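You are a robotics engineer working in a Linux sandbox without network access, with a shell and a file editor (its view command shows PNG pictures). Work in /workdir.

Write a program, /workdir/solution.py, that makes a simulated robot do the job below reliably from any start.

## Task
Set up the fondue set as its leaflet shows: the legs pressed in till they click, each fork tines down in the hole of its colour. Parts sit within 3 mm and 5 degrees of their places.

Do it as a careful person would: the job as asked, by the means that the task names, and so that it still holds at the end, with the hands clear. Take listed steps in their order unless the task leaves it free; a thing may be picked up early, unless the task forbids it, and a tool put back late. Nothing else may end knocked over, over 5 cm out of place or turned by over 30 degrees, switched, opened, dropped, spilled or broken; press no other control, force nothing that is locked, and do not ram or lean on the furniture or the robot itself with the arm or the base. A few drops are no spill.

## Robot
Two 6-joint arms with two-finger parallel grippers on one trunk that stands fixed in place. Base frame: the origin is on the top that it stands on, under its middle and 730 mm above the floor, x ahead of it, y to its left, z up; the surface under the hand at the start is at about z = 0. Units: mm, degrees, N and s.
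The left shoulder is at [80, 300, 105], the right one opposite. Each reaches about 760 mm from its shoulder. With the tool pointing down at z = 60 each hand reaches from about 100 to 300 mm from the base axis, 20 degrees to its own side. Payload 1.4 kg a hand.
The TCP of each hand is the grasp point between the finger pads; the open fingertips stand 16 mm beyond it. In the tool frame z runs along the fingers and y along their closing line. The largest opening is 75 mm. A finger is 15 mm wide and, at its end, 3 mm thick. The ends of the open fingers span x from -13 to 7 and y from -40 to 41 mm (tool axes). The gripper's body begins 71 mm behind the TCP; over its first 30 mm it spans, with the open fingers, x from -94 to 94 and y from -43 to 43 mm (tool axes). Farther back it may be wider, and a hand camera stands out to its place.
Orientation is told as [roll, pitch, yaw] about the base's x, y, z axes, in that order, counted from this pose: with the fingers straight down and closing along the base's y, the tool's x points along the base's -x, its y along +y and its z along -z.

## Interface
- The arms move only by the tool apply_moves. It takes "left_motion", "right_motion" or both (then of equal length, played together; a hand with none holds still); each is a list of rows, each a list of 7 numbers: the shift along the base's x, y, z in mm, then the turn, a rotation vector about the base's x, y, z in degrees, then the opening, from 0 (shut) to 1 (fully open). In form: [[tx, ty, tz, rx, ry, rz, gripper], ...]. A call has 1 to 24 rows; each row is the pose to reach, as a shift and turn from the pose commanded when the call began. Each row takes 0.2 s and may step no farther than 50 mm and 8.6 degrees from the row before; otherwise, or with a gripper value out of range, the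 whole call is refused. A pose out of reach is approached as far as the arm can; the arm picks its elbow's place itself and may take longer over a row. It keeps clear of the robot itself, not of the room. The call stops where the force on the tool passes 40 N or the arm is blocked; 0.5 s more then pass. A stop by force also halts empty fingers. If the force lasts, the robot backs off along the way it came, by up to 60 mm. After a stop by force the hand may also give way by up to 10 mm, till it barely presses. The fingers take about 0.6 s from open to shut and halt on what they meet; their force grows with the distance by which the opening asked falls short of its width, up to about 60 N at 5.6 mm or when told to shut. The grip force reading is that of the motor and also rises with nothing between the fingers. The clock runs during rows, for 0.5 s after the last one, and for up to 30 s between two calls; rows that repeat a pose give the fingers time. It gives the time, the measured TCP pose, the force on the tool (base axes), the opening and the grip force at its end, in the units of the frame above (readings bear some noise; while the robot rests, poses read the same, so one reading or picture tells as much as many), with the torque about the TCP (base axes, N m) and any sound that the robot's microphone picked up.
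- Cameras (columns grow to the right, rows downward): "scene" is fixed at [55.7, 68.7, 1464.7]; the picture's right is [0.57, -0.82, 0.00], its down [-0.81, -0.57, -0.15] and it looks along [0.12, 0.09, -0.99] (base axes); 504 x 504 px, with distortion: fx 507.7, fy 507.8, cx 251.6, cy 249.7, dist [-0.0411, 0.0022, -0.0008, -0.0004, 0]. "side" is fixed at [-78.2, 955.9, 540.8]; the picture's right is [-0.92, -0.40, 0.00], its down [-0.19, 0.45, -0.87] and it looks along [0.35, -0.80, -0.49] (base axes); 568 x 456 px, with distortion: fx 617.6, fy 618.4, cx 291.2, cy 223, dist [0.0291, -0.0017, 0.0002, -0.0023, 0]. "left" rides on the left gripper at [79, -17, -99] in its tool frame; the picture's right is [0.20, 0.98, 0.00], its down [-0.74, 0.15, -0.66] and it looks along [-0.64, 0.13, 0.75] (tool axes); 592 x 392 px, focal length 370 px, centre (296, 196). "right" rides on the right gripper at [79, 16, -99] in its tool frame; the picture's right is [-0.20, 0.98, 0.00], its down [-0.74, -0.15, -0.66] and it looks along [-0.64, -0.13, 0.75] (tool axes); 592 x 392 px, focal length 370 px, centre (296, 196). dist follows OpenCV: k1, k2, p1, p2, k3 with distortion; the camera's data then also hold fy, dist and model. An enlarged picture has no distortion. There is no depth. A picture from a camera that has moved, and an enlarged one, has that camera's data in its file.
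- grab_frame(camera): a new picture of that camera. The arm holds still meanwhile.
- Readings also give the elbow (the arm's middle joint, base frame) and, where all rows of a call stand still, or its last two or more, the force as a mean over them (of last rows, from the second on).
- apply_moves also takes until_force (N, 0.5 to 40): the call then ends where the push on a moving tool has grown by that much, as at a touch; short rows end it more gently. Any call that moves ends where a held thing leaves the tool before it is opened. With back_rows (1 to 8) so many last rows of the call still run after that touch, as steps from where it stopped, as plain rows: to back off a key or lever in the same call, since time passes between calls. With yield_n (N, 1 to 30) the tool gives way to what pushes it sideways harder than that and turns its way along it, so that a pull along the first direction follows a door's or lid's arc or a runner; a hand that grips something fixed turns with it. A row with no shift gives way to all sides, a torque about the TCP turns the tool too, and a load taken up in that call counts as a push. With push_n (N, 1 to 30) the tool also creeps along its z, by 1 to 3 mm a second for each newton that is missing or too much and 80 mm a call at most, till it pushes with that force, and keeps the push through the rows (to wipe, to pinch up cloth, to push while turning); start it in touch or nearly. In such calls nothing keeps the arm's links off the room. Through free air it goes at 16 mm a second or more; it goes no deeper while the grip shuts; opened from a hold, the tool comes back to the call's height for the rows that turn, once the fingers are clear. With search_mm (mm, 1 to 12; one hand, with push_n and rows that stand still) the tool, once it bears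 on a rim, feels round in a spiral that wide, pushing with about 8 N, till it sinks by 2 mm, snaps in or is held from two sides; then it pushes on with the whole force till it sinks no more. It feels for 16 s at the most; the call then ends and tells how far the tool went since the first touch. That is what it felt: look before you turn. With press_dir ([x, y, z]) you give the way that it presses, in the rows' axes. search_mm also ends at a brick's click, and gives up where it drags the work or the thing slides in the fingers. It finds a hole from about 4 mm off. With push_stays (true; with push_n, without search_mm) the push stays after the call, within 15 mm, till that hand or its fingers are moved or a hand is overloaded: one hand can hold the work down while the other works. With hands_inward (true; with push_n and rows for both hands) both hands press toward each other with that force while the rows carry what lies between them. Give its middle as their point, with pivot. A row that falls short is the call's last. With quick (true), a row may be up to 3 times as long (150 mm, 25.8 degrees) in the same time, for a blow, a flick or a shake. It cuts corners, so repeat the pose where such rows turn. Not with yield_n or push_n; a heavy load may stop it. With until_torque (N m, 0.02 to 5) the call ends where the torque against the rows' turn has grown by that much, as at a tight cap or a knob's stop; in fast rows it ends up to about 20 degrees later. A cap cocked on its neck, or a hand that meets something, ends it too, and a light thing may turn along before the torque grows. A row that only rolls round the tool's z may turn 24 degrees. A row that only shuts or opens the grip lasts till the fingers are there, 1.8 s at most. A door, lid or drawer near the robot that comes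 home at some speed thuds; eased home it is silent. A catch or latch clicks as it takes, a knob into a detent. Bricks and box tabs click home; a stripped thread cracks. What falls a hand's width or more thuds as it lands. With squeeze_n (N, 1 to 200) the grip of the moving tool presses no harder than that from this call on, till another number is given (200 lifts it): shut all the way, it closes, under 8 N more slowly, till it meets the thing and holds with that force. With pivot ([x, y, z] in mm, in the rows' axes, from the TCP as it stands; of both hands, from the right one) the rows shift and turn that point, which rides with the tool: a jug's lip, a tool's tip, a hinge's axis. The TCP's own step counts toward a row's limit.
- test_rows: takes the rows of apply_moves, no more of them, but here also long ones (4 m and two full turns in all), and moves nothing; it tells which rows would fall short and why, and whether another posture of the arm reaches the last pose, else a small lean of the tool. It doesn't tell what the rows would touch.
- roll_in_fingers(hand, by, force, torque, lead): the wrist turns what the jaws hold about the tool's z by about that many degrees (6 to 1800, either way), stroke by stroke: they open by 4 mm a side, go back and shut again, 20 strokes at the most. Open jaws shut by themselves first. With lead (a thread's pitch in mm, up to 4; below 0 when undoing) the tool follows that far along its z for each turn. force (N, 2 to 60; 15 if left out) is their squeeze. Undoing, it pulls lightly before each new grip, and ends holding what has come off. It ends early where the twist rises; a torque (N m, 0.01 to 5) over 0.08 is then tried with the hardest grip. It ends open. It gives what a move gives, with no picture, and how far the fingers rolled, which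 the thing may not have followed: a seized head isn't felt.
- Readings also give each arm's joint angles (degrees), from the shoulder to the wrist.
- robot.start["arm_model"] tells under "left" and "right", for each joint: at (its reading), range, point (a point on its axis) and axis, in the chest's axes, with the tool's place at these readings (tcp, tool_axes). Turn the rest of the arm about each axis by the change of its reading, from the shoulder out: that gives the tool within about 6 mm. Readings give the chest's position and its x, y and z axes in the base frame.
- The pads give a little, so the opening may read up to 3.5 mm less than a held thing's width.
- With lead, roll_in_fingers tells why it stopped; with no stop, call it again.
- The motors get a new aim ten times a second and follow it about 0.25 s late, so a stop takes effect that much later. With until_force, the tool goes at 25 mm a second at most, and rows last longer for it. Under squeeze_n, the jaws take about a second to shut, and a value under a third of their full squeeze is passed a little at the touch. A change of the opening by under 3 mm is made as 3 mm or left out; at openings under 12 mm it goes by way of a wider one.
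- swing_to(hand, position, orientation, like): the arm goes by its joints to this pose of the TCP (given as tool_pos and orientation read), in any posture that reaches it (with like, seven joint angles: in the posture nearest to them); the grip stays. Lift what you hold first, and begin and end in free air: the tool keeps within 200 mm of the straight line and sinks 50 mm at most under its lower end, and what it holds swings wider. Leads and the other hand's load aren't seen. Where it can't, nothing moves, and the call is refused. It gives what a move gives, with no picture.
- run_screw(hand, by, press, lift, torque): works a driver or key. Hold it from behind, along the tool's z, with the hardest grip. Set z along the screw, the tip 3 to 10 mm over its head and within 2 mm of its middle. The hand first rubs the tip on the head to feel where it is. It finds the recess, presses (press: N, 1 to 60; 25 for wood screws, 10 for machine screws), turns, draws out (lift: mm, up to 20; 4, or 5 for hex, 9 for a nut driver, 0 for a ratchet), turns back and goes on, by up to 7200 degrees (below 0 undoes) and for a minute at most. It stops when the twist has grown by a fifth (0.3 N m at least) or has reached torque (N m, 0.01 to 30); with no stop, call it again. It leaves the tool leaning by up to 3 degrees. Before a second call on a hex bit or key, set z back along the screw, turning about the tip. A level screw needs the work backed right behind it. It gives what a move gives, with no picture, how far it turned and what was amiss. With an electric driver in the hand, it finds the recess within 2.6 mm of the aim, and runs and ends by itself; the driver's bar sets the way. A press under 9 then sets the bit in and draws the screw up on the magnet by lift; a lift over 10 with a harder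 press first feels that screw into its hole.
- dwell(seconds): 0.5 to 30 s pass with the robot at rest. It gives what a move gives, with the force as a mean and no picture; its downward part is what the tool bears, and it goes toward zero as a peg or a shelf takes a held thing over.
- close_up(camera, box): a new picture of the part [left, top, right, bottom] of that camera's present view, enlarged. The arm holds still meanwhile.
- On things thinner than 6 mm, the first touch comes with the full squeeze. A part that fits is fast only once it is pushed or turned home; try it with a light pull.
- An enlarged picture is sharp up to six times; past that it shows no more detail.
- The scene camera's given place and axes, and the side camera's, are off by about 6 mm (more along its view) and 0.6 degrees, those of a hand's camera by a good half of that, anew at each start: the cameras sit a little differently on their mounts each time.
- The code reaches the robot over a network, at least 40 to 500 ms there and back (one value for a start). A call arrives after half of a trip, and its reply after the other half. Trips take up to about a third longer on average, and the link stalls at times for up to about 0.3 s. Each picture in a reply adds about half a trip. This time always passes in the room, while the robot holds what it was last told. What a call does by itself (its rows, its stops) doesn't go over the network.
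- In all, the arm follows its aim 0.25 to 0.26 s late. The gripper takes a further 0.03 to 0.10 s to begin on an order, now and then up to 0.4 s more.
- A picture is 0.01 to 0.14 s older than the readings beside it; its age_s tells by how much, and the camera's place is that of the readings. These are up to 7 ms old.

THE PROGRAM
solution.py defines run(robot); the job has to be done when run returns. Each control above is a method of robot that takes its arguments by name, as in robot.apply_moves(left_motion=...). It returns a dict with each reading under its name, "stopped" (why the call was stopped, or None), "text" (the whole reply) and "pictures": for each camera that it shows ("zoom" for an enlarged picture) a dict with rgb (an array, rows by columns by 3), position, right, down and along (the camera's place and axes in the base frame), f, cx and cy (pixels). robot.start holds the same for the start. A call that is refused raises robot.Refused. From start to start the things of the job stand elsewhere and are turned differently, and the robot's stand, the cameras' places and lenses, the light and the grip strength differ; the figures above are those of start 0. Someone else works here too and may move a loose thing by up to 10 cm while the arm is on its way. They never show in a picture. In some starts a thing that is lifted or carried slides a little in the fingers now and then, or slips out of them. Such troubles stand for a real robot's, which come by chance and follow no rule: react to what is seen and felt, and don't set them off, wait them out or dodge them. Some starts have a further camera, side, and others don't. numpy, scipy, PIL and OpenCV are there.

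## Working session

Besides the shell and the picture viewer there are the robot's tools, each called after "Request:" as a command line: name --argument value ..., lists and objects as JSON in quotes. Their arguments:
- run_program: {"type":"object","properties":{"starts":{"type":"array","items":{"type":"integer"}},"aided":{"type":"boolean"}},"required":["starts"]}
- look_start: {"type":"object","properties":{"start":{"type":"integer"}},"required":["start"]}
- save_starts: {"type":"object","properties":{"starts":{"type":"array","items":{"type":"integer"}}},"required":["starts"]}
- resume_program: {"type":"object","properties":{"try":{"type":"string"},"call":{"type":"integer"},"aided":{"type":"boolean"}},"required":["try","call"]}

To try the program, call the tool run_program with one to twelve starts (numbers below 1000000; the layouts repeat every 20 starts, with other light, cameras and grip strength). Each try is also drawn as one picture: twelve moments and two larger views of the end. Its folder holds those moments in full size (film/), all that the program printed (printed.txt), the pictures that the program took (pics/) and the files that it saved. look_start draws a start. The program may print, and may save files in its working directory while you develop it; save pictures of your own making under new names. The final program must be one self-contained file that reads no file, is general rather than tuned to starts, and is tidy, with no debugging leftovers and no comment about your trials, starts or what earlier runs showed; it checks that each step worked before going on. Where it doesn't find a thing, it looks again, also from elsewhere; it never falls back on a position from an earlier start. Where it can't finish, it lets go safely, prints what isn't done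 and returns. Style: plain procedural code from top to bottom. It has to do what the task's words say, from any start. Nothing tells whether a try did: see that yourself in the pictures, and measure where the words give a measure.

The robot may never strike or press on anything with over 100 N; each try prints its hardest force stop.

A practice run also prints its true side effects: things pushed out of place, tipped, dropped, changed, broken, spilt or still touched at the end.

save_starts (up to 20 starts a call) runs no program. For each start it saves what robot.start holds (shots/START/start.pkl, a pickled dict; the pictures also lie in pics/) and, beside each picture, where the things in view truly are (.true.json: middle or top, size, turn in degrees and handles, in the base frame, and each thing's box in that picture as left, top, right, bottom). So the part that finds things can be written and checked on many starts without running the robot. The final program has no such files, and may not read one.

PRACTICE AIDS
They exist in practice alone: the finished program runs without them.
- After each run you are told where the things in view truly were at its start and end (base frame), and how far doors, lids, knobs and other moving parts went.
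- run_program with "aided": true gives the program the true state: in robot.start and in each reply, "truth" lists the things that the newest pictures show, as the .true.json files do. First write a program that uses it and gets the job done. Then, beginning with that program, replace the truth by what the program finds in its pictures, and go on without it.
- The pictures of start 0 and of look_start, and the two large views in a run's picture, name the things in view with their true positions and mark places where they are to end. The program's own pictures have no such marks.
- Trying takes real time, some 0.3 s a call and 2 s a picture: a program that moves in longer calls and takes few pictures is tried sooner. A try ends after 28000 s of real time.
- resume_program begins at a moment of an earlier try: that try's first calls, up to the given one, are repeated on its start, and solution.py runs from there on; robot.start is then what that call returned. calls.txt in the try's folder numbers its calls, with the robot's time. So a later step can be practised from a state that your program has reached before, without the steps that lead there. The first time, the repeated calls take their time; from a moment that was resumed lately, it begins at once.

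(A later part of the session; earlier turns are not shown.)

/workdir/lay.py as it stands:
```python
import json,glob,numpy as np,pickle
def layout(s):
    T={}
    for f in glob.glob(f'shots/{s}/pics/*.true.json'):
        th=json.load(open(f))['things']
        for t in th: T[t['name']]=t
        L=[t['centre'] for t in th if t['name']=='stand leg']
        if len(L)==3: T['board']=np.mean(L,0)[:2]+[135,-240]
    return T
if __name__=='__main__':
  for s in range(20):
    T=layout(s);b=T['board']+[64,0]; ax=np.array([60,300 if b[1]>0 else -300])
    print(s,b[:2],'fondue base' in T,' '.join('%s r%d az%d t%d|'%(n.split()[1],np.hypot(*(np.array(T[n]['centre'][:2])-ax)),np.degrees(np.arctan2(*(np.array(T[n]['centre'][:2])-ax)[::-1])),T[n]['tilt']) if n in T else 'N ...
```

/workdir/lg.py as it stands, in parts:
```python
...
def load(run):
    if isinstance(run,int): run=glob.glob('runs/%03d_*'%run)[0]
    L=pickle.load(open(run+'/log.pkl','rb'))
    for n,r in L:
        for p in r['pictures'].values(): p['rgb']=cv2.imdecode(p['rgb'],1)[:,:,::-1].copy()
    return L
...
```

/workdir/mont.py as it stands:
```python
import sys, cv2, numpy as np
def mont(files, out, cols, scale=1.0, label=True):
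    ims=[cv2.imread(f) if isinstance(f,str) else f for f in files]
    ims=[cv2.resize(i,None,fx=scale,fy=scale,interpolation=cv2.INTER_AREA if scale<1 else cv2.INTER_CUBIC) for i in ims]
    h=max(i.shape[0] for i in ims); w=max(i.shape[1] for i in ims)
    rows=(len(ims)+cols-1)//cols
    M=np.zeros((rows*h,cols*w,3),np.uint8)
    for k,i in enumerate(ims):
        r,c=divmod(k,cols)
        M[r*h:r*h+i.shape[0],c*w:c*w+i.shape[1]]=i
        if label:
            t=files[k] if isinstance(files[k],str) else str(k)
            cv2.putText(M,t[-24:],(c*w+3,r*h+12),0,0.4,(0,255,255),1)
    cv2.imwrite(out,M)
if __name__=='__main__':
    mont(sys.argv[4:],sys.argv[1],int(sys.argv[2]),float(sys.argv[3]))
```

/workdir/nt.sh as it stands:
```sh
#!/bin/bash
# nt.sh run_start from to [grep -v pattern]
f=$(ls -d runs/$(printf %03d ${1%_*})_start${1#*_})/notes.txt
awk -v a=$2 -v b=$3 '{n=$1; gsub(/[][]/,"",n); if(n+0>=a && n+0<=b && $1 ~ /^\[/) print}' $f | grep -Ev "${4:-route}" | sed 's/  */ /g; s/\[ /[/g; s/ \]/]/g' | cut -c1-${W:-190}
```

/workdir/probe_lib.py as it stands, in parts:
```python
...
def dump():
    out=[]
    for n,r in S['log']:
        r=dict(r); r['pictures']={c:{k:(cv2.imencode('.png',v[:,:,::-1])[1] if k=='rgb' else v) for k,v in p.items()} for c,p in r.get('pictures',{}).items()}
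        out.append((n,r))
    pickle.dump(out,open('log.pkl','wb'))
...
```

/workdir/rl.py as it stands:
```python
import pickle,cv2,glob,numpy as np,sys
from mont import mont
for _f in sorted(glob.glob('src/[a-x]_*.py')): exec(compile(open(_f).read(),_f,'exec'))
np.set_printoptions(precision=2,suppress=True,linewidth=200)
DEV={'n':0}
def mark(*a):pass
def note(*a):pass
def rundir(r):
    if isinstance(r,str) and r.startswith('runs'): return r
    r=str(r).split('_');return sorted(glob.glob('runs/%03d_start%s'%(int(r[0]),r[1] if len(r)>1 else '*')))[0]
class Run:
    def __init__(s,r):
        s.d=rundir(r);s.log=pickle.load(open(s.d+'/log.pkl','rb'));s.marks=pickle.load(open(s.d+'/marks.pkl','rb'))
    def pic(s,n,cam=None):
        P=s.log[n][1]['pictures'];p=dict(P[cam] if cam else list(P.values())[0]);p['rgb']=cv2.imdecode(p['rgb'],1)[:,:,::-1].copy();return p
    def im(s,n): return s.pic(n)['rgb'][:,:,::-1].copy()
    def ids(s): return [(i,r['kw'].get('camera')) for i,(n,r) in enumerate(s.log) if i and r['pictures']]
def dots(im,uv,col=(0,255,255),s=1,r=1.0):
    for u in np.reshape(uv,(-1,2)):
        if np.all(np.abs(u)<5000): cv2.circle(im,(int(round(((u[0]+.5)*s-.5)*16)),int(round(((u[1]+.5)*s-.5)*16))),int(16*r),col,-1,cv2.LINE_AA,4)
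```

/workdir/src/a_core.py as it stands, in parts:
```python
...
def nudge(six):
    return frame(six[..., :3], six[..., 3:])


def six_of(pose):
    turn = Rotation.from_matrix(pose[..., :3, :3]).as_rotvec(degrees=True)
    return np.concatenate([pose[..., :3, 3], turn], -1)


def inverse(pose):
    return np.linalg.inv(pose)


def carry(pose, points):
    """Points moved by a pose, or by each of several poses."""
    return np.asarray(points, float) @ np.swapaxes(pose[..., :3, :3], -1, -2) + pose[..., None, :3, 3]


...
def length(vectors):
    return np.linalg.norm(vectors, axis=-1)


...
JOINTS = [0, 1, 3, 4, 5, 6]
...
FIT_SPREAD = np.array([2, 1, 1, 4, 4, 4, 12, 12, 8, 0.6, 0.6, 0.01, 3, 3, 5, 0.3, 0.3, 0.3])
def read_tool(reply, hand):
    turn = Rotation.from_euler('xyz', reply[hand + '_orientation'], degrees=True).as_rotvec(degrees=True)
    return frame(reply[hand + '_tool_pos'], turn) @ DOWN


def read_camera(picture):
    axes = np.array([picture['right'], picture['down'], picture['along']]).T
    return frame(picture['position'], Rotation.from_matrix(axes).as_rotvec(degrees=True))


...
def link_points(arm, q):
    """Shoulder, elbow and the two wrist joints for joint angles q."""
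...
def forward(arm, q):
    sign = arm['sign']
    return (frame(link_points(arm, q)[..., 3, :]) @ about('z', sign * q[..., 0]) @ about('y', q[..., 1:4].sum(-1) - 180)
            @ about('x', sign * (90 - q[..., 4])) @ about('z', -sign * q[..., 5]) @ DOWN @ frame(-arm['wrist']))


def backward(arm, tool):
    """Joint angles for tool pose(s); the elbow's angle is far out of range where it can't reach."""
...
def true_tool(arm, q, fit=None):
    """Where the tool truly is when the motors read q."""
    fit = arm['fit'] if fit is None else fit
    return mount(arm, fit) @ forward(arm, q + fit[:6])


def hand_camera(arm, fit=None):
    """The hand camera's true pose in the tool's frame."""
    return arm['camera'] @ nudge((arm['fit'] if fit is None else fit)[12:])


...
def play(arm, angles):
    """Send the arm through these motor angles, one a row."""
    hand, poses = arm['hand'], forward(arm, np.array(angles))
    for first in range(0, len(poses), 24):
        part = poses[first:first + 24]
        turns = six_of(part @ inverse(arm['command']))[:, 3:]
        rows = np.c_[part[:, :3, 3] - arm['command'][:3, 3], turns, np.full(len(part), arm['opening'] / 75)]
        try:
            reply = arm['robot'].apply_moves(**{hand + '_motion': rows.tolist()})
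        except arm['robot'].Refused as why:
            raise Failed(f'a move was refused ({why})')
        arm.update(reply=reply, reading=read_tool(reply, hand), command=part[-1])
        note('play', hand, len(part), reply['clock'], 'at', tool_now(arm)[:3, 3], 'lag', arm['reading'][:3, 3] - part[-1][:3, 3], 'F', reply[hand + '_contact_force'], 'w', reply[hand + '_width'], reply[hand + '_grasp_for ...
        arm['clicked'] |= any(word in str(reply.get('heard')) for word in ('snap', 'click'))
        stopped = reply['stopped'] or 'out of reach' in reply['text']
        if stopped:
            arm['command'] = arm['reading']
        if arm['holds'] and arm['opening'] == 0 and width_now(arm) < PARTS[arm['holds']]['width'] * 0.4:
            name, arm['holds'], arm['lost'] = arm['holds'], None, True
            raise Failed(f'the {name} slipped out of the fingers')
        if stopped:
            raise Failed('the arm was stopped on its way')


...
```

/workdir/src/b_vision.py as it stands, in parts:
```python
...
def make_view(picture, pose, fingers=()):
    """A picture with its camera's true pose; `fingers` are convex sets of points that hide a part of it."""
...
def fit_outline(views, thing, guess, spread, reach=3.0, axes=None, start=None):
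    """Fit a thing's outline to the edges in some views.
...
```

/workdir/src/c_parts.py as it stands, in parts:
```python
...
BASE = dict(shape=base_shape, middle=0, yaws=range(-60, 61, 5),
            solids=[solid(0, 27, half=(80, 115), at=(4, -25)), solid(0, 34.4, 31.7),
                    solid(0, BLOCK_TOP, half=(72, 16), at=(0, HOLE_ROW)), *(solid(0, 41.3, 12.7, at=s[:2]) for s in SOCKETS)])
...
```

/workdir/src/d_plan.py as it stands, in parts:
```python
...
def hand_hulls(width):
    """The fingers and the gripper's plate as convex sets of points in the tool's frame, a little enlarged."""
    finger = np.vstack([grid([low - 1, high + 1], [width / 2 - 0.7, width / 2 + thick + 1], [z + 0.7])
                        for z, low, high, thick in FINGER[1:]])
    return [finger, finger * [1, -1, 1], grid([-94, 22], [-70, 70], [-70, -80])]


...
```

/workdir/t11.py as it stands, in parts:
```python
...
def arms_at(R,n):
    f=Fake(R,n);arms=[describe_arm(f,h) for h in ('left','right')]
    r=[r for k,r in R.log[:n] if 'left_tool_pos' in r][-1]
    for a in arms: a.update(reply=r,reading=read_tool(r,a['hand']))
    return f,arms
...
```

View /workdir/v/a.png

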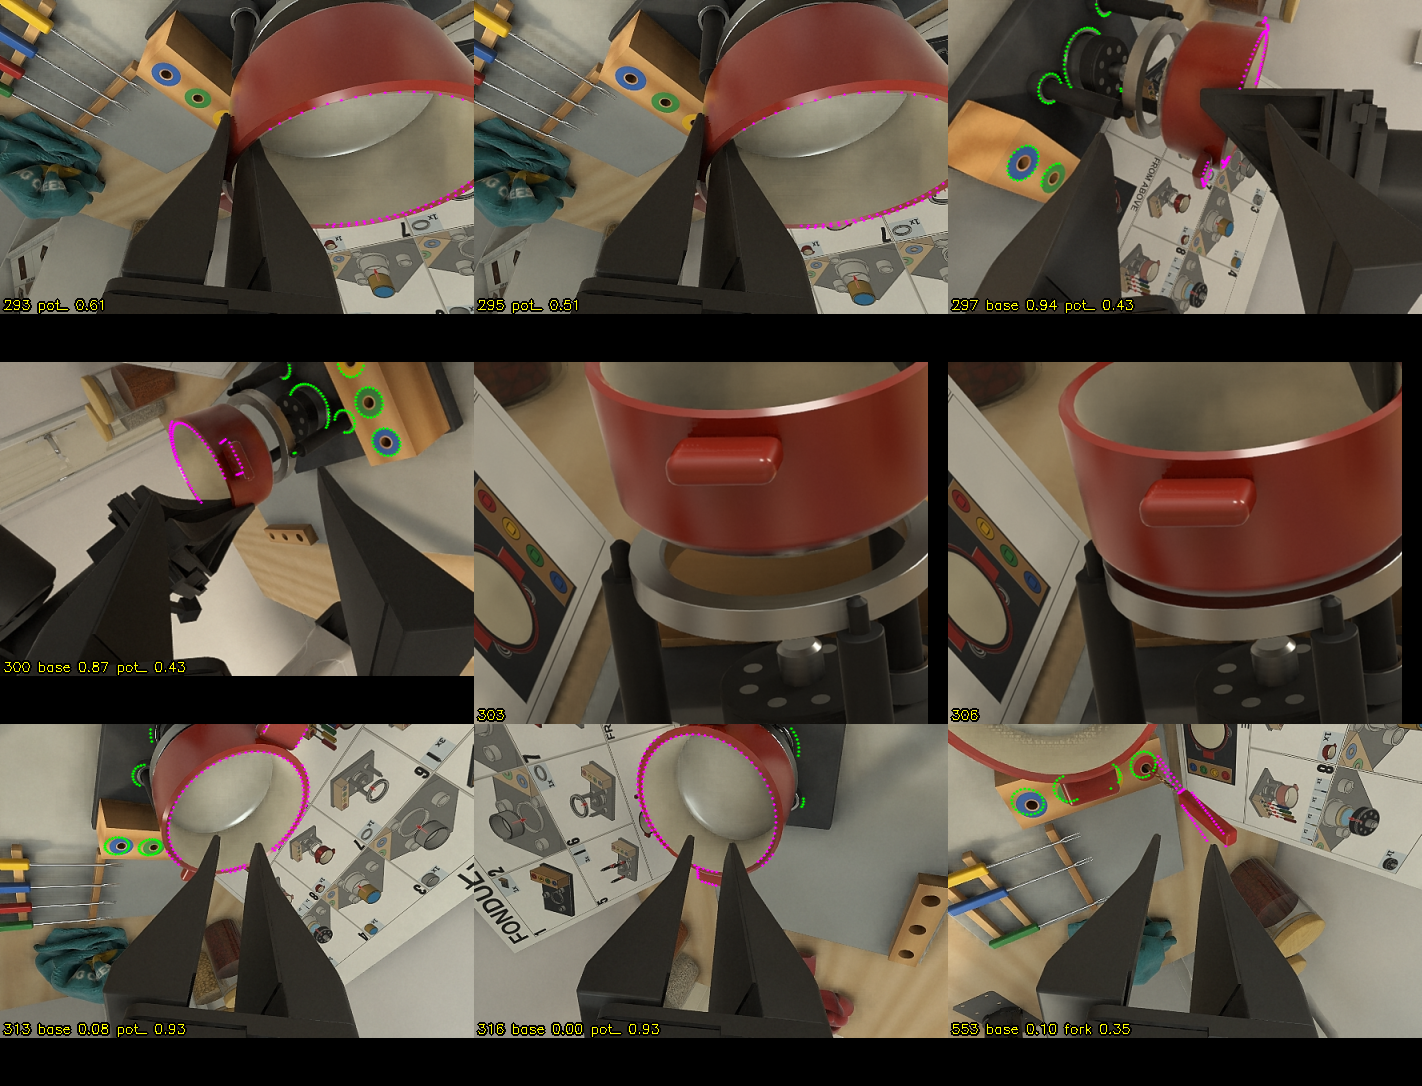

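```bash
cd /workdir && for r in 42 43 44 46 48 51 55 57; do echo -n "$r: "; grep -h "\] fit" runs/015_start$r/notes.txt | tail -1 | sed 's/  */ /g; s/\[ /[/g' | cut -c1-200; python3 - $r <<'E'
import re,sys,numpy as np
L=[l for l in open(f'/workdir/runs/015_start{sys.argv[1]}/notes.txt') if re.match(r'\[\d+\] base \d',l)]
v=np.array([[float(x) for x in re.findall(r'-?\d+\.?\d*',l)] for l in L]);g=v[v[:,1]>0.6]
print('    n',len(v),'ok',len(g),'rms',np.sqrt((g[:,2:]**2).mean(0)).round(2),'max',np.abs(g[:,2:5]).max(0))
E
done; grep -hE "part ring|grasp ring" runs/015_start44/notes.txt | head -3 | sed 's/  */ /g'; grep -hE "part ring|grasp ring" runs/015_start4[68]/notes.txt | head -2 | sed 's/  */ /g'; W=170 ./nt.sh 15_46 205 250 "route|viewp|play right|play left [3-9] |play left 1"
```

```text
42: [46] fit [0.55 0.4 0.73 1.44 0.69 -4.27 35.52 6.43 0.33 0.07 -0.49 -0. 1.38 -0.53 2.67 -0.12 -0.21 -0.19] [1.07 1.59 1.06 0.62 1.28 1.22]
    n 108 ok 69 rms [1.52 1.65 1.48 0.19 0.09 0.12] max [3.54 3.58 3.17]
43: [41] fit [-0.18 0.52 0.45 0.34 -0.93 4. 4.83 7.77 -2.86 0.2 -1. 0. -1.98 2.96 -5.45 -0.01 0.14 0.15] [1.63 1.44 1.06 0.92 0.87 0.95]
    n 57 ok 55 rms [2.16 1.24 0.86 0.24 0.11 0.13] max [4.13 3.52 1.9 ]
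44: [41] fit [-0.57 1.91 -1.04 -4.58 -1.18 0.38 -17.49 3.1 -2.12 0.51 -1.9 0. 1.13 4.93 9.5 0.06 0.11 0.05] [3.9 1.16 3.03 9.3 3.67 6.93]
    n 18 ok 18 rms [0.98 0.9  0.93 0.18 0.14 0.15] max [2.27 1.92 1.88]
46: [41] fit [-0.95 0.63 0.78 0.98 -1.62 0.36 11.6 6.65 -1.39 0.17 -1.25 0. 0.18 -1.85 1.77 -0.03 0.1 0.08] [0.92 1.04 0.6 0.53 0.63 0.5 ]
    n 24 ok 24 rms [0.81 0.91 0.94 0.18 0.1  0.08] max [2.17 1.83 1.78]
48: [41] fit [-0.61 1.07 0.29 3.73 0.64 -0.36 29.03 1.7 -4.01 -0.61 -1.43 0. -1.49 1.4 5.46 -0.21 0.08 0.11] [0.94 0.64 1.12 0.69 0.59 0.56]
    n 73 ok 72 rms [1.11 0.9  0.7  0.13 0.11 0.2 ] max [3.57 1.76 1.82]
51: [43] fit [-1.05 0.67 0.02 5.09 -1.77 -0.02 24.79 3.9 -5.53 0.19 -0.88 -0. -1.39 -2.94 0.88 -0.08 -0.24 -0.17] [1.22 0.94 2.44 1.22 1.22 0.92]
    n 11 ok 11 rms [0.9  0.92 0.64 0.1  0.19 0.11] max [2.1  1.33 1.28]
55: [41] fit [-0.17 0.27 0.14 -0.46 -1. 1.44 7.45 -6.56 -2.91 -0.07 -0.68 0. 2.2 -1.76 -7.33 0.08 -0.01 -0.08] [1.5 1.6 0.88 1.02 1.01 1.38]
    n 49 ok 48 rms [3.2  0.84 1.33 0.16 0.15 0.21] max [10.85  1.74  3.4 ]
57: [41] fit [-0.25 0.34 0.05 1.06 -0.55 1.09 1.12 -8. -4.62 0.06 -0.57 0. 2.48 1.68 -2.77 -0.32 -0.14 -0.21] [1.21 0.65 1.29 0.93 0.68 1.14]
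    n 18 ok 18 rms [0.79 0.74 0.74 0.11 0.1  0.19] max [2.57 1.51 2.01]
[228] part ring 2 0.66 0.61 [ 1.74 -2.41 -3.56 1.94 0.35 0. ] [429.63 46.45 6.44]
[228] grasp ring [0, 0] -1.00 0.97
[233] part ring 2 0.58 0.49 [0.97 2.35 1.13 0.82 1.24 0. ] [430.41 48.57 7.57]
[267] part ring 2 0.56 0.52 [-0.67 -0.6 2.92 1.22 0.12 0. ] [480.26 3.17 12.93]
[267] grasp ring [33, 10] 0.99 0.99
[206] part leg 3 2 0.80 0.63 [-1.88 -1.1 1.15 -0.73 0.63 -0.] [234.94 435.62 13.16]
[206] in place? leg 3 [-169.7 213.1 -14.84] [-0.81 0.53 0.]
[206] grasp leg 3 [5, 0] 0.98 0.99
[208] part leg 3 1 0.82 0.69 [1.42 0.56 -1.09 0.01 0.01 -0.] [236.9 436.83 12.06]
[210] part leg 3 1 0.84 0.71 [0.86 0.7 -1.03 0.01 -0.01 -0.] [237.77 437.54 11.04]
[212] play left 2 417.10 at [237.16 437.92 85.15] lag [-0.69 0.37 0.07] F [-1.0, -1.3, 0.2] w 14.60 57.20 
[214] held leg 3 near [-0.37 0.14 -0.63 -0.12 0.11 0.01] gain 1.00 0.96 [-0.52 0.17 -0.48 -0.11 0.19 0.01]
[214] place leg 3 36 0.99 [404.79 222.7 28. 0. 0. -59.56]
[216] held leg 3 near [-0.91 0. 0.78 0.25 -0.33 -0.02] gain 1.32 0.72 [0.39 -0.36 0.88 2.12 6.38 -0.29]
[217] bring 22 [1.83 -0.62 22.68 -0.41 0.03 -0.1]
[218] held leg 3 near [-0.02 0.03 -0.03 -0.06 -0.13 0.01] gain 1.18 0.57 [-1.17 -0.1 -4.98 0.63 8.34 -0.16]
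[218] base 0.91 [-0.26 -0.59 1.02 0.02 -0.03 -0.11]
[220] base 0.95 [-0.41 1.03 0.89 0.28 0.16 0.02]
[223] base 0.81 [-0.96 -0.1 0.71 0.1 0.15 -0.05]
[223] part leg 3 2 0.60 0.36 [-5.15 2.27 2.17 -0.8 -7.03 0.23] [408.71 222.68 54.73]
[224] bring 17 [0.07 -1.1 16.67 -0.16 0.19 -0.1]
[225] play left 2 443.70 at [399.35 222.02 114.45] lag [-0.03 0.18 -0.73] F [3.5, -0.2, 0.2] w 14.60 57.40 
[225] bring 17 [-0.11 0.41 16.25 0.28 -0.06 0.01]
[227] bring 7 [-0.14 0.64 13.73 0.67 -0.53 -0.02]
[227] FAILED leg 3 the leg 3 doesn't go in
[228] place leg 3 36 0.98 [404.79 222.7 28. 0. 0. -69.56]
[230] held leg 3 near [-1.96 0.08 0.02 -0.09 -0.57 -0.01] gain 1.20 0.69 [0.73 0.11 6.11 -0.39 -5.2 0.02]
[231] bring 22 [0.45 0.92 22.04 0.16 -0.18 -0.08]
[232] held leg 3 near [-0.97 0.07 1.08 -0.06 -0.45 -0.01] gain 1.31 0.66 [-3.3 -0.23 4.22 0.42 6.93 0.04]
[232] base 0.84 [-0.37 -0.19 0.57 -0.08 0.02 0.04]
[234] base 0.79 [-0.84 -0.38 0.47 0.05 0.29 0.05]
[237] base 0.93 [-2.17 1.83 1.41 0.23 0.06 0.08]
[237] part leg 3 2 0.65 0.46 [2.96 1.41 -7.73 -0.08 -4.3 -0.1] [402.64 223.96 53.69]
[238] bring 17 [-0.09 0.04 17.14 -0.28 -0.03 0.08]
[240] bring 7 [0.12 0.18 7.84 -0.2 -0.09 0.07]
[242] play left 2 468.10 at [397.9 221.22 99.18] lag [-0.93 -0.27 8.74] F [-1.0, 0.7, 21.0] w 14.60 56.50 
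[243] play left 2 469.20 at [396.27 222.01 96.64] lag [-2.53 0.57 10.24] F [-1.2, 0.7, 24.4] w 14.60 56.60 
[244] play left 2 470.30 at [396.06 222.42 93.75] lag [-2.74 1.01 11.35] F [-1.4, 0.4, 26.2] w 14.60 56.80 
[244] FAILED leg 3 the leg 3 doesn't click
[245] place leg 3 36 0.95 [404.79 222.7 28. 0. 0. -79.56]
[247] held leg 3 near [-1.58 -0.34 1.82 0.58 -0.16 -0.] gain 1.17 0.65 [-3.21 -0.23 6.28 -0.43 -2.27 0.21]
[248] bring 22 [-0.03 1.43 21.87 0.22 -0.18 0.]
[249] held leg 3 near [-0.53 -0.01 0.54 -0.04 0.02 0.01] gain 1.28 0.79 [-1.65 -0.18 1.29 0.51 6.17 0.09]
[249] base 0.85 [-0.09 0.83 0.7 -0.08 0.09 0.09]
```

```bash
cd /workdir && cat > slides.py <<'E'
# slides.py run [v]: where held parts truly sat in the fingers (aided runs)
from rl import *
from lay import layout
import re
for d in sorted(glob.glob('runs/%03d_start%s'%(int(sys.argv[1].split('_')[0]),(sys.argv[1]+'_*').split('_')[1]))):
    R=Run(d);s=int(d.split('start')[1]);seat=np.r_[np.round(layout(s%20)['board']/10)*10+[60,25],0]
    notes=open(d+'/notes.txt').read()
    b=[float(x) for x in re.findall(r'-?\d+\.?\d*',re.findall(r'base at .*',notes)[-1])][1:4]
    arm=[m[2] for m in R.marks if m[1]=='arm'][-1];h=arm['hand'];hold=None;out=[]
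    for n,(k,r) in enumerate(R.log):
        if h+'_tool_pos' in r:
            rd=read_tool(r,h);T=true_tool(arm,backward(arm,rd));held=r[h+'_grasp_force']>25 and r[h+'_width']>3
            if not held and hold:
                P=np.array([p for _,p,_ in hold[1]]);A=np.array([a for _,_,a in hold[1]]);j=np.abs(P-P[0]).max()
                if j>2.6 or len(sys.argv)>2: out.append('%s@%d '%(hold[0],hold[1][0][0])+' '.join('%d:%s t%d'%(i,np.round(p-P[0]).astype(int),a) for i,p,a in hold[1]).replace('  ',' ').replace('[ ','['))
                hold=None
        elif n and held and r['kw'].get('camera')==h:
            c=[(length(np.array(t['centre'])-seat+b-T[:3,3]),t) for t in r.get('truth',[]) if t['name'].split()[-1] in('cup','tin','lid','leg','ring','pot','fork')]
            c=[x for x in c if not hold or x[1]['name']==hold[0]]
            if c:
                t=min(c,key=lambda x:x[0])[1];hold=hold or (t['name'],[])
                hold[1].append((n,carry(inverse(T),[np.array(t['centre'])-seat+b])[0],t['tilt']))
    print(s,*out,sep='\n   ')
E
python3 slides.py 15 | cut -c1-220 | grep -v fork
```

```text
42
   burner cup@62 62:[0 0 0] t0 64:[-1 3 0] t0 66:[-1 3 0] t0
   stand leg@155 155:[0 0 0] t1 157:[-1 3 1] t1 159:[-2 3 -1] t1
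   stand leg@187 187:[0 0 0] t0 189:[-3 0 -1] t1 191:[-3 1 0] t1
   stand leg@219 219:[0 0 0] t0 221:[-5 3 -2] t2 223:[-5 2 -1] t8 235:[-4 2 -1] t5 237:[-4 1 -1] t2
   pot ring@264 264:[0 0 0] t0 266:[0 -3 0] t0 268:[0 -3 0] t1
43
   fondue pot@292 292:[0 0 0] t4 294:[-1 1 -3] t4 296:[-1 1 -3] t4
44
   fuel tin@86 86:[0 0 0] t0 88:[-4 1 4] t0 90:[-3 0 3] t0
46
   stand leg@148 148:[0 0 0] t1 150:[3 0 2] t0 152:[3 -1 2] t0
   stand leg@180 180:[0 0 0] t0 182:[3 2 0] t1 184:[3 2 0] t1
   stand leg@214 214:[0 0 0] t0 216:[3 0 0] t0 218:[3 1 1] t6 230:[4 1 0] t8 232:[3 0 0] t3 247:[4 1 0] t5 249:[3 -1 0] t3
48
   burner cup@59 59:[0 0 0] t0 61:[-3 0 0] t0 63:[-4 0 0] t0
   fuel tin@87 87:[0 0 0] t0 89:[-3 0 0] t1 91:[-3 -1 0] t0
   burner lid@116 116:[0 0 0] t0 118:[-2 -3 1] t0 120:[-1 -1 0] t0
   stand leg@143 143:[0 0 0] t0 145:[4 0 4] t0 147:[4 0 3] t0
   stand leg@200 200:[0 0 0] t0 202:[3 2 2] t0 204:[3 1 2] t0
   pot ring@238 238:[0 0 0] t0 240:[-5 0 -2] t0 242:[-5 2 -2] t0
51
55
57
```

```bash
cd /workdir && W=150 ./nt.sh 15_44 20 41 "route|play|leads|viewp"; cat t2.py | head -40; for r in 42 43 44 46 48 51 55 57; do grep -h "calibrate left" runs/015_start$r/notes.txt | head -2 | sed 's/  */ /g; s/\[ /[/g; s/calibrate left//' | tr '\n' ' '; echo; done
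```

```text
[23] calibrate left [6. 2. 95. 76. 90. 2.] 0.98 [-26.86 0.55 -4.51 1.35 5.79 -0.93]
[26] calibrate left [-38. -23. 144. 41. 39. 91.] 0.94 [11.16 0.68 6.96 0.06 0.32 0.31]
[30] calibrate left [67. -27. 146. 64. 159. -105.] 1.00 [-2.12 -5.61 -7. -4.15 -0.6 2.03]
[32] calibrate left [31. -10. 117. 67. 123. -74.] 0.98 [4.23 2. 1.99 2.91 1.67 -3.22]
[34] calibrate left [-1. -56. 160. 29. 87. -109.] 0.92 [-2.12 -5.96 -1.8 0.14 2.08 -0.68]
[37] calibrate left [5. -51. 154. 30. 91. 105.] 1.00 [-2.23 3.3 -1.99 0.59 1.51 0.37]
[39] calibrate left [-16. 14. 98. 76. 66. 111.] 0.98 [-3.35 -1.27 -0.42 -0.84 -0.1 0.3]
[41] calibrate left [4. -16. 116. 60. 90. 105.] 1.00 [-0.15 0.62 -0.27 0.4 -0.02 -0.1]
[41] fit [-0.57 1.91 -1.04 -4.58 -1.18 0.38 -17.49 3.1 -2.12 0.51 -1.9 0. 1.13 4.93 9.5 0.06 0.11 0.05] [3.9 1.16 3.03 9.3 3.67 6.93]
from rl import *
import time
from lay import layout
class Rb:pass
def true_job(s):
    r=Rb();r.start=pickle.load(open(f'shots/{s}/start.pkl','rb'));T=layout(s);b=T['board']
    arms=[describe_arm(r,h) for h in (('left','right') if b[1]>0 else ('right','left'))]
    for a in arms: a['command']=a['reading']=forward(a,folded(a,0))
    base=frame([b[0]+60,b[1]+25,0]);th={}
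    for k,n in dict(cup='burner cup',tin='fuel tin',lid='burner lid',ring='pot ring',pot='fondue pot').items():
        t=T[n];th[k]=frame([*t['centre'][:2],t['foot_top_z'][0]],[0,0,t['yaw']+90])
    for k in range(3): th[f'leg {k+1}']=frame([b[0]-135,b[1]+190+50*k,12])
    for k,c in enumerate(('yellow','blue','red','green')): th[c+' fork']=frame([b[0]-59+89,b[1]-175-42*k,27],[0,-90,0])
    return dict(robot=r,arms=arms,base=base,board=base,things=th,stands=[solid(0,32,half=(16,70),at=(b[0]-135,b[1]+240))])
if __name__=='__main__':
  for s in map(int,sys.argv[1:]):
    job=true_job(s);arm=job['arms'][0];out=[];t0=time.time()
    for n,p in PARTS.items():
        goal=job['base']@p['goal']
        _,A=grasp_merits(job,n,job['things'][n],False);_,B=grasp_merits(job,n,goal,True)
        a,b=A.max(0),B.max(0);c=np.array([c for _,c in p['grasps']]);v=np.where(np.minimum(a,b)>0,np.minimum(a,b)+0.3*(a+b)-c,-9);g=v.argmax()
        out.append('%s %s'%(n[:3],'g%d %.1f/%.1f'%(g,a[g],b[g]) if v[g]>-9 else '**(%.1f/%.1f)'%(a.max(),b.max())))
        job['things'][n]=goal
    print(s,'%.0fs'%(time.time()-t0),'|'.join(out))
[23]  [12. 8. 88. 76. 90. 1.] 0.24 [-24.19 -17.4 -8.82 -3.81 4.2 4.13] [26]  [70. -27. 148. 51. 158. -108.] 0.29 [-23.39 -14.13 -17.27 4.24 4.66 -3.92] 
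[23]  [5. 1. 95. 76. 90. 1.] 0.99 [7.06 -2.73 -2.64 1.06 -0.54 -4.26] [26]  [-65. -18. 143. 72. 23. 48.] 0.98 [-2. -2.49 -0.92 1.12 0.78 0.86] 
[23]  [6. 2. 95. 76. 90. 2.] 0.98 [-26.86 0.55 -4.51 1.35 5.79 -0.93] [26]  [-38. -23. 144. 41. 39. 91.] 0.94 [11.16 0.68 6.96 0.06 0.32 0.31] 
[23]  [11. 14. 80. 78. 90. 1.] 0.98 [1.85 -7.41 5.64 0.89 -1.33 -1.26] [26]  [64. -28. 150. 35. 157. -111.] 1.00 [-5.83 -4.68 -0.26 -1.2 0.25 0.46] 
[23]  [11. 16. 77. 78. 90. 1.] 0.98 [-7.04 -14.47 5.58 -1.27 -3.17 -0.39] [26]  [67. -29. 150. 39. 157. -104.] 1.00 [-4.78 -6.22 1.52 -0.91 0.84 0.38] 
[15]  [52. 47. 36. 70. 90. 1.] 0.92 [-1.93 -11.11 7.17 -2.13 0.44 1.69] [17]  [34. 26. 97. 12. 51. 94.] 0.95 [-1.66 0.71 -2.69 -0.51 -0.64 0.33] 
[23]  [8. 3. 93. 76. 90. 2.] 0.99 [0.14 9.79 -1.2 1.27 0.36 -1.6 ] [26]  [-39. -22. 144. 39. 38. 100.] 0.99 [-6.25 5.93 -5.24 0.16 0.68 -0.13] 
[23]  [14. 14. 81. 78. 90. 1.] 0.99 [7.82 5.64 0.28 0.53 -0.7 -1.32] [26]  [-24. -16. 141. 24. 41. 113.] 0.93 [3.79 2.4 2.18 -0.65 -0.04 -0.43] 
```

```bash
cd /workdir && cat > cal4.py <<'E'
# gathers base sights of the working arm from runs -> cal4.pkl
from rl import *
import re
out={}
for d in sorted(glob.glob('runs/015_start*')):
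    R=Run(d);notes=open(d+'/notes.txt').read()
    b=[float(x) for x in re.findall(r'-?\d+\.?\d*',re.findall(r'base at .*',notes)[-1])][1:7];base=nudge(np.array(b))
    arm=[m[2] for m in R.marks if m[1]=='arm'][-1];h=arm['hand'];S={}
    for n,k,dd in R.marks:
        if k=='fit' and dd[0][4]=='base_shape' and R.log[dd[0][0]][1]['kw']['camera']==h and dd[0][5]>0.7: S[dd[0][0]]=dd[0]
    L=[]
    for n,f in list(S.items())[:45]:
        p=R.pic(n);rd=read_camera(p)@inverse(arm['camera']);q=backward(arm,rd)
        moves=[r for k,r in R.log[:n] if k=='apply_moves' and h+'_motion' in r['kw']];w=moves[-1][h+'_width']
        qp=backward(arm,read_tool(moves[-2],h)) if len(moves)>1 else q
        v=make_view(p,f[6],[carry(f[6]@inverse(hand_camera(arm)),x) for x in hand_hulls(w)])
        pose,ql,info=fit_outline([v],BASE,f[7],[4,4,4,1.5,1.5,1.5],1.0)
        W=np.linalg.cholesky(np.linalg.inv(np.linalg.inv(info+np.eye(6)*.01)+np.diag([.4,.4,.3,.1,.1,.1])**2)).T
        L.append((n,q,inverse(v['pose'])@pose,W,np.sign(q-qp),moves[-1][h+'_grasp_force']>25))
    out[d]=(arm,base,L);print(d,len(L))
pickle.dump(out,open('cal4.pkl','wb'))
E
python3 cal4.py >/dev/null; cat > cal5.py <<'E'
from rl import *
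D=pickle.load(open('cal4.pkl','rb'))
def torques(arm,q):
    # gravity torque on each joint from point masses, by finite differences of height
    def U(q):
        J=link_points(arm,q);T=forward(arm,q)
        return 1.2*(J[0,2]+J[1,2])/2+1.0*(J[1,2]+J[2,2])/2+0.4*J[3,2]+0.7*carry(T,[[-44,0,-100]])[0,2]+0.1*carry(T,[[79,0,-100]])[0,2]
    return np.array([-(U(q+e*.01)-U(q-e*.01))/np.radians(.02) for e in np.eye(6)])*9.81e-3
if __name__=='__main__':
  for d,(arm,base,L) in D.items():
    tq=[torques(arm,l[1]) for l in L];res=[]
    for model in ('zero','comp','sign','dir','comp+sign'):
        def f(x):
            r=[]
            for (n,q,seen,W,dr,held),t in zip(L,tq):
                dq=np.zeros(6)
                if 'comp' in model: dq+=x[18:24]*t
                if 'sign' in model: dq+=x[24:30]*np.tanh(t/0.03)
                if 'dir' in model: dq+=x[24:30]*dr
                r.append(W@six_of(inverse(base)@true_tool(arm,q+dq,x[:18])@hand_camera(arm,x[:18])@seen))
            return np.concatenate(r+[x[:18]/FIT_SPREAD,x[18:24]/[1,.3,.3,2,4,10],x[24:]/1.5])
        s=least_squares(f,np.r_[arm['fit'],np.zeros(12)]);res.append('%s %.2f'%(model,s.fun[:-30].std()))
        if model=='comp+sign': x=s.x
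        if model=='dir': xd=s.x
    print(d[-2:],len(L),*res,'\n    comp',x[18:24],'sign',x[24:],'dir',xd[24:])
E
python3 cal5.py
```

```text
42 23 zero 1.15 comp 0.97 sign 0.88 dir 1.00 comp+sign 0.85 
    comp [-0.    0.04  0.02  0.26  0.44  0.25] sign [ 0.    0.28 -0.11  0.11  0.04 -0.05] dir [-0.11  0.01  0.   -0.02 -0.    0.  ]
43 38 zero 1.17 comp 0.86 sign 0.91 dir 1.04 comp+sign 0.81 
    comp [0.   0.06 0.05 0.36 0.52 1.97] sign [-0.    0.33  0.43  0.11  0.06  0.01] dir [-0.1  -0.   -0.01 -0.02 -0.09 -0.06]
44 19 zero 3.69 comp 3.36 sign 3.23 dir 3.61 comp+sign 2.85 
    comp [ -0.    -0.03   0.39   0.22   3.09 -28.34] sign [ 0.    0.55 -1.06  0.05 -0.05  2.48] dir [-0.02 -0.05 -0.03  0.03  0.01  0.23]
46 21 zero 1.01 comp 0.93 sign 1.00 dir 0.67 comp+sign 0.92 
    comp [ 0.    0.06 -0.01  0.23 -0.16 -0.53] sign [ 0.    0.21  0.68 -0.01  0.07  0.05] dir [-0.12 -0.03  0.   -0.   -0.02 -0.01]
48 45 zero 1.18 comp 0.95 sign 1.02 dir 0.85 comp+sign 0.88 
    comp [ 0.    0.08  0.13  0.13  1.05 -7.15] sign [-0.    0.77 -0.04 -0.   -0.17  0.67] dir [-0.13 -0.    0.01 -0.02 -0.05 -0.12]
51 17 zero 1.38 comp 1.18 sign 1.28 dir 1.28 comp+sign 1.09 
    comp [ 0.    0.09  0.07  0.39  1.08 -4.53] sign [ 0.    0.14 -0.01  0.07 -0.02  0.35] dir [-0.08  0.01  0.05  0.02 -0.05 -0.03]
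55 35 zero 1.19 comp 0.88 sign 1.02 dir 0.88 comp+sign 0.86 
    comp [-0.    0.08  0.16  0.41  0.96  6.63] sign [-0.    0.13 -0.12  0.06  0.01 -0.22] dir [-0.12  0.01 -0.02 -0.09 -0.06 -0.05]
57 19 zero 1.04 comp 0.88 sign 0.97 dir 0.82 comp+sign 0.87 
    comp [-0.    0.06  0.15  0.29  0.79  2.15] sign [-0.   -0.03 -0.22  0.05  0.   -0.06] dir [-0.09  0.    0.03 -0.01 -0.03 -0.07]
```

```bash
cd /workdir && cat > cal6.py <<'E'
from cal5 import *
for d in sys.argv[1:]:
    arm,base,L=D['runs/015_start'+d];tq=[torques(arm,l[1]) for l in L];N=len(L);C=np.array([0,.07,.08,.3,.8,0])
    def f(x):
        r=[]
        for i,((n,q,seen,W,dr,held),t) in enumerate(zip(L,tq)):
            dq=C*t;dq[3:]+=x[18+3*i:21+3*i];dq[0]-=.11*dr[0]
            r.append(W@six_of(inverse(base)@true_tool(arm,q+dq,x[:18])@hand_camera(arm,x[:18])@seen))
        return np.concatenate(r+[x[:18]/FIT_SPREAD,x[18:]/np.tile([.4,.4,2],N)])
    s=least_squares(f,np.r_[arm['fit'],np.zeros(3*N)]);print(d,s.fun[:6*N].std(),s.x[:18])
    for i,l in enumerate(L[:19]): print(l[0],l[1].round().astype(int),'tq',tq[i][3:].round(3),'dir',l[4][3:].astype(int),'res',s.x[18+3*i:21+3*i])
E
python3 cal6.py 44 | sed 's/  */ /g; s/\[ /[/g'
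```

```text
44 0.4758675291638601 [-0.34 -0.35 -0.51 -5.27 -0.88 0.46 -17.72 2.96 -2.28 0.09 -0.56 0. 0.92 5.3 6.46 0.2 0.22 0.15]
23 [6 2 95 76 90 2] tq [0.07 0. -0. ] dir [-1 1 1] res [-0.07 -0.01 0.2 ]
26 [-38 -23 144 41 39 91] tq [0.33 0.46 -0.04] dir [-1 -1 1] res [0.07 -0.08 0.21]
30 [67 -27 146 64 159 -105] tq [-0.01 -0.53 -0.03] dir [1 1 -1] res [-0.6 0.73 -5.05]
32 [31 -10 117 67 123 -74] tq [0.1 -0.38 0.03] dir [1 -1 1] res [0.46 -0.2 3.13]
34 [-1 -56 160 29 87 -109] tq [1.06 -0.06 0.09] dir [-1 -1 -1] res [-0.26 -0.21 0.23]
37 [5 -51 154 30 91 105] tq [1.04 0.07 -0.09] dir [1 1 1] res [-0.18 0.01 -0.19]
39 [-16 14 98 76 66 111] tq [-0.14 0.31 0.03] dir [1 -1 1] res [0.17 0.13 0.01]
41 [4 -16 116 60 90 105] tq [0.51 0.11 -0.04] dir [-1 1 -1] res [0.17 0.09 0.09]
72 [0 14 95 69 91 -13] tq [-0.06 -0.04 0. ] dir [-1 1 -1] res [0.06 -0.04 0.36]
74 [-7 19 89 77 91 70] tq [-0.17 0.1 0.01] dir [1 1 1] res [0.06 0.1 -0. ]
90 [-6 23 83 79 91 33] tq [-0.21 0.06 0.01] dir [-1 -1 1] res [0.05 0.15 -0.05]
103 [-3 14 93 71 91 15] tq [-0.06 0.02 0. ] dir [-1 1 -1] res [0.06 0.07 0.38]
105 [3 17 90 79 90 -70] tq [-0.17 -0.12 -0.01] dir [1 -1 -1] res [0.07 -0.14 0.18]
121 [-2 21 85 75 91 -3] tq [-0.12 -0.01 0. ] dir [-1 -1 1] res [0.03 0.09 0.25]
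132 [-1 9 90 78 91 1] tq [-0.06 -0.01 0. ] dir [-1 1 1] res [-0.16 0.03 0.17]
134 [4 5 103 70 92 -99] tq [0.07 -0.13 0. ] dir [-1 1 -1] res [0.16 -0.18 0.22]
150 [-2 24 75 71 90 -3] tq [0.1 -0.01 0. ] dir [-1 1 1] res [-0.07 -0.41 -0.19]
174 [-11 16 87 78 91 -2] tq [-0.14 -0.01 0. ] dir [-1 -1 1] res [-0.04 0.04 0.19]
209 [7 15 88 78 90 -4] tq [-0.14 -0.01 0. ] dir [-1 1 1] res [-0.02 -0.17 -0.02]
```

```bash
cd /workdir && W=200 ./nt.sh 15_44 26 34 "route|leads|viewp"; python3 - <<'E'
from rl import *
R=Run('15_44');arm=[m[2] for m in R.marks if m[1]=='arm'][-1]
for n in range(26,35):
    k,r=R.log[n]
    if r['pictures']: p=R.pic(n);print(n,k,'age',p.get('age_s'),backward(arm,read_camera(p)@inverse(arm['camera'])).round(1),r.get('clock'))
    else: print(n,k,r['clock'],np.array(r['left_joint angles'])[JOINTS],r['left_moment'])
E
```

```text
[26] calibrate left [-38. -23. 144. 41. 39. 91.] 0.94 [11.16 0.68 6.96 0.06 0.32 0.31]
[27] play left 24 89.40 at [270.56 274.62 111.33] lag [0.14 -0.76 -0.04] F [-0.6, 0.7, -1.7] w 75.00 0.10 
[28] play left 24 94.90 at [302.21 285.48 205.99] lag [0.23 -0.3 -0.61] F [-0.5, 3.2, -2.3] w 75.00 0.00 
[29] play left 8 97.10 at [260.7 227. 177.28] lag [0.47 -2.55 -0.55] F [1.4, 2.2, -1.9] w 75.00 0.00 
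[30] calibrate left [67. -27. 146. 64. 159. -105.] 1.00 [-2.12 -5.61 -7. -4.15 -0.6 2.03]
[31] play left 14 101.70 at [325.32 278.84 158.86] lag [-2.88 2.74 0.65] F [-2.1, 0.8, 1.3] w 75.00 0.00 
[32] calibrate left [31. -10. 117. 67. 123. -74.] 0.98 [4.23 2. 1.99 2.91 1.67 -3.22]
[33] play left 9 105.00 at [290.67 337.04 124.42] lag [2.73 -0.52 0.24] F [0.3, -2.7, 3.7] w 75.00 0.20 
[34] calibrate left [-1. -56. 160. 29. 87. -109.] 0.92 [-2.12 -5.96 -1.8 0.14 2.08 -0.68]
26 grab_frame age 0.094 [-37.9 -22.5 144.   41.2  38.5  90.7] None
27 apply_moves 89.4 [  6.9 -19.9 124.   59.8  91.4   3.7] [-0.11, -0.02, 0.04]
28 apply_moves 94.9 [ 41.  -24.7 128.3  63.9 141.2 -93.4] [0.05, -0.03, -0.02]
29 apply_moves 97.1 [  67.2  -26.9  146.    64.8  159.3 -102.7] [0.0, -0.05, 0.0]
30 grab_frame age 0.091 [  66.6  -27.5  146.    63.9  159.4 -104.7] None
31 apply_moves 101.7 [ 31.2  -9.5 116.4  67.3 123.1 -73.8] [-0.04, 0.04, 0.03]
32 grab_frame age 0.094 [ 30.9  -9.5 116.5  66.8 123.1 -74. ] None
33 apply_moves 105.0 [  -0.6  -56.6  159.6   29.5   87.  -109. ] [0.05, 0.08, 0.1]
34 grab_frame age 0.106 [  -1.1  -56.3  159.7   29.2   86.5 -109.3] None
```

```bash
cd /workdir && python3 - <<'E'
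from rl import *
for d in sorted(glob.glob('runs/015_start*')):
    R=Run(d);A={m[2]['hand']:m[2] for m in R.marks if m[1]=='arm'};last={};D=[]
    for n,(k,r) in enumerate(R.log):
        if 'left_tool_pos' in r: last={h:read_tool(r,h) for h in A}
        elif r['kw'].get('camera') in A and k=='grab_frame':
            h=r['kw']['camera'];p=r['pictures'][h];rd=read_camera(p)@inverse(A[h]['camera']);s=six_of(inverse(last[h])@rd);last[h]=rd
            D.append((length(s[:3]),length(s[3:]),p['age_s']))
    D=np.array(D);print(d[-2:],len(D),'mm',np.percentile(D[:,0],[50,80,95,100]),'deg',np.percentile(D[:,1],[50,80,95,100]),'age',D[:,2].mean().round(2))
print([k for k in R.log[n][1]], [k for k in R.log[14][1]] )
E
```

```text
42 247 mm [0.68 1.12 1.57 2.13] deg [0.11 0.17 0.22 0.32] age 0.04
43 160 mm [0.54 0.87 1.14 1.39] deg [0.15 0.19 0.26 0.33] age 0.1
44 93 mm [1.17 1.42 1.91 2.2 ] deg [0.07 0.11 0.18 0.36] age 0.1
46 103 mm [0.45 0.8  1.21 2.07] deg [0.09 0.12 0.15 0.27] age 0.04
48 182 mm [0.59 1.06 1.32 1.79] deg [0.09 0.16 0.23 0.34] age 0.1
51 70 mm [1.13 1.38 1.53 2.12] deg [0.09 0.13 0.18 0.23] age 0.1
55 135 mm [0.65 1.13 1.74 2.61] deg [0.14 0.2  0.27 0.35] age 0.03
57 93 mm [0.61 0.86 1.47 1.72] deg [0.08 0.12 0.18 0.38] age 0.04
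['stopped', 'text', 'clock', 'left_tool_pos', 'left_orientation', 'left_contact_force', 'left_moment', 'left_width', 'left_grasp_force', 'left_joint angles', 'left_elbow', 'right_tool_pos', 'right_orientation', 'right_contact_force', 'right_moment', 'right_width', 'right_grasp_force', 'right_joint angles', 'right_elbow', "left joints allow a turn about the tool's z of", 'chest position', 'chest axes', 'truth', 'pictures', 'kw'] ['stopped', 'text', 'clock', 'left_tool_pos', 'left_orientation', 'left_contact_force', 'left_moment', 'left_width', 'left_grasp_force', 'left_joint angles', 'left_elbow', 'right_tool_pos', 'right_orientation', 'right_contact_force', 'right_moment', 'right_width', 'right_grasp_force', 'right_joint angles', 'right_elbow', "right joints allow a turn about the tool's z of", 'chest position', 'chest axes', 'truth', 'pictures', 'kw']
```

```bash
cd /workdir && python3 show.py 15_44 3 0.8 26 30 32
```

```text
[26, 30, 32]
```

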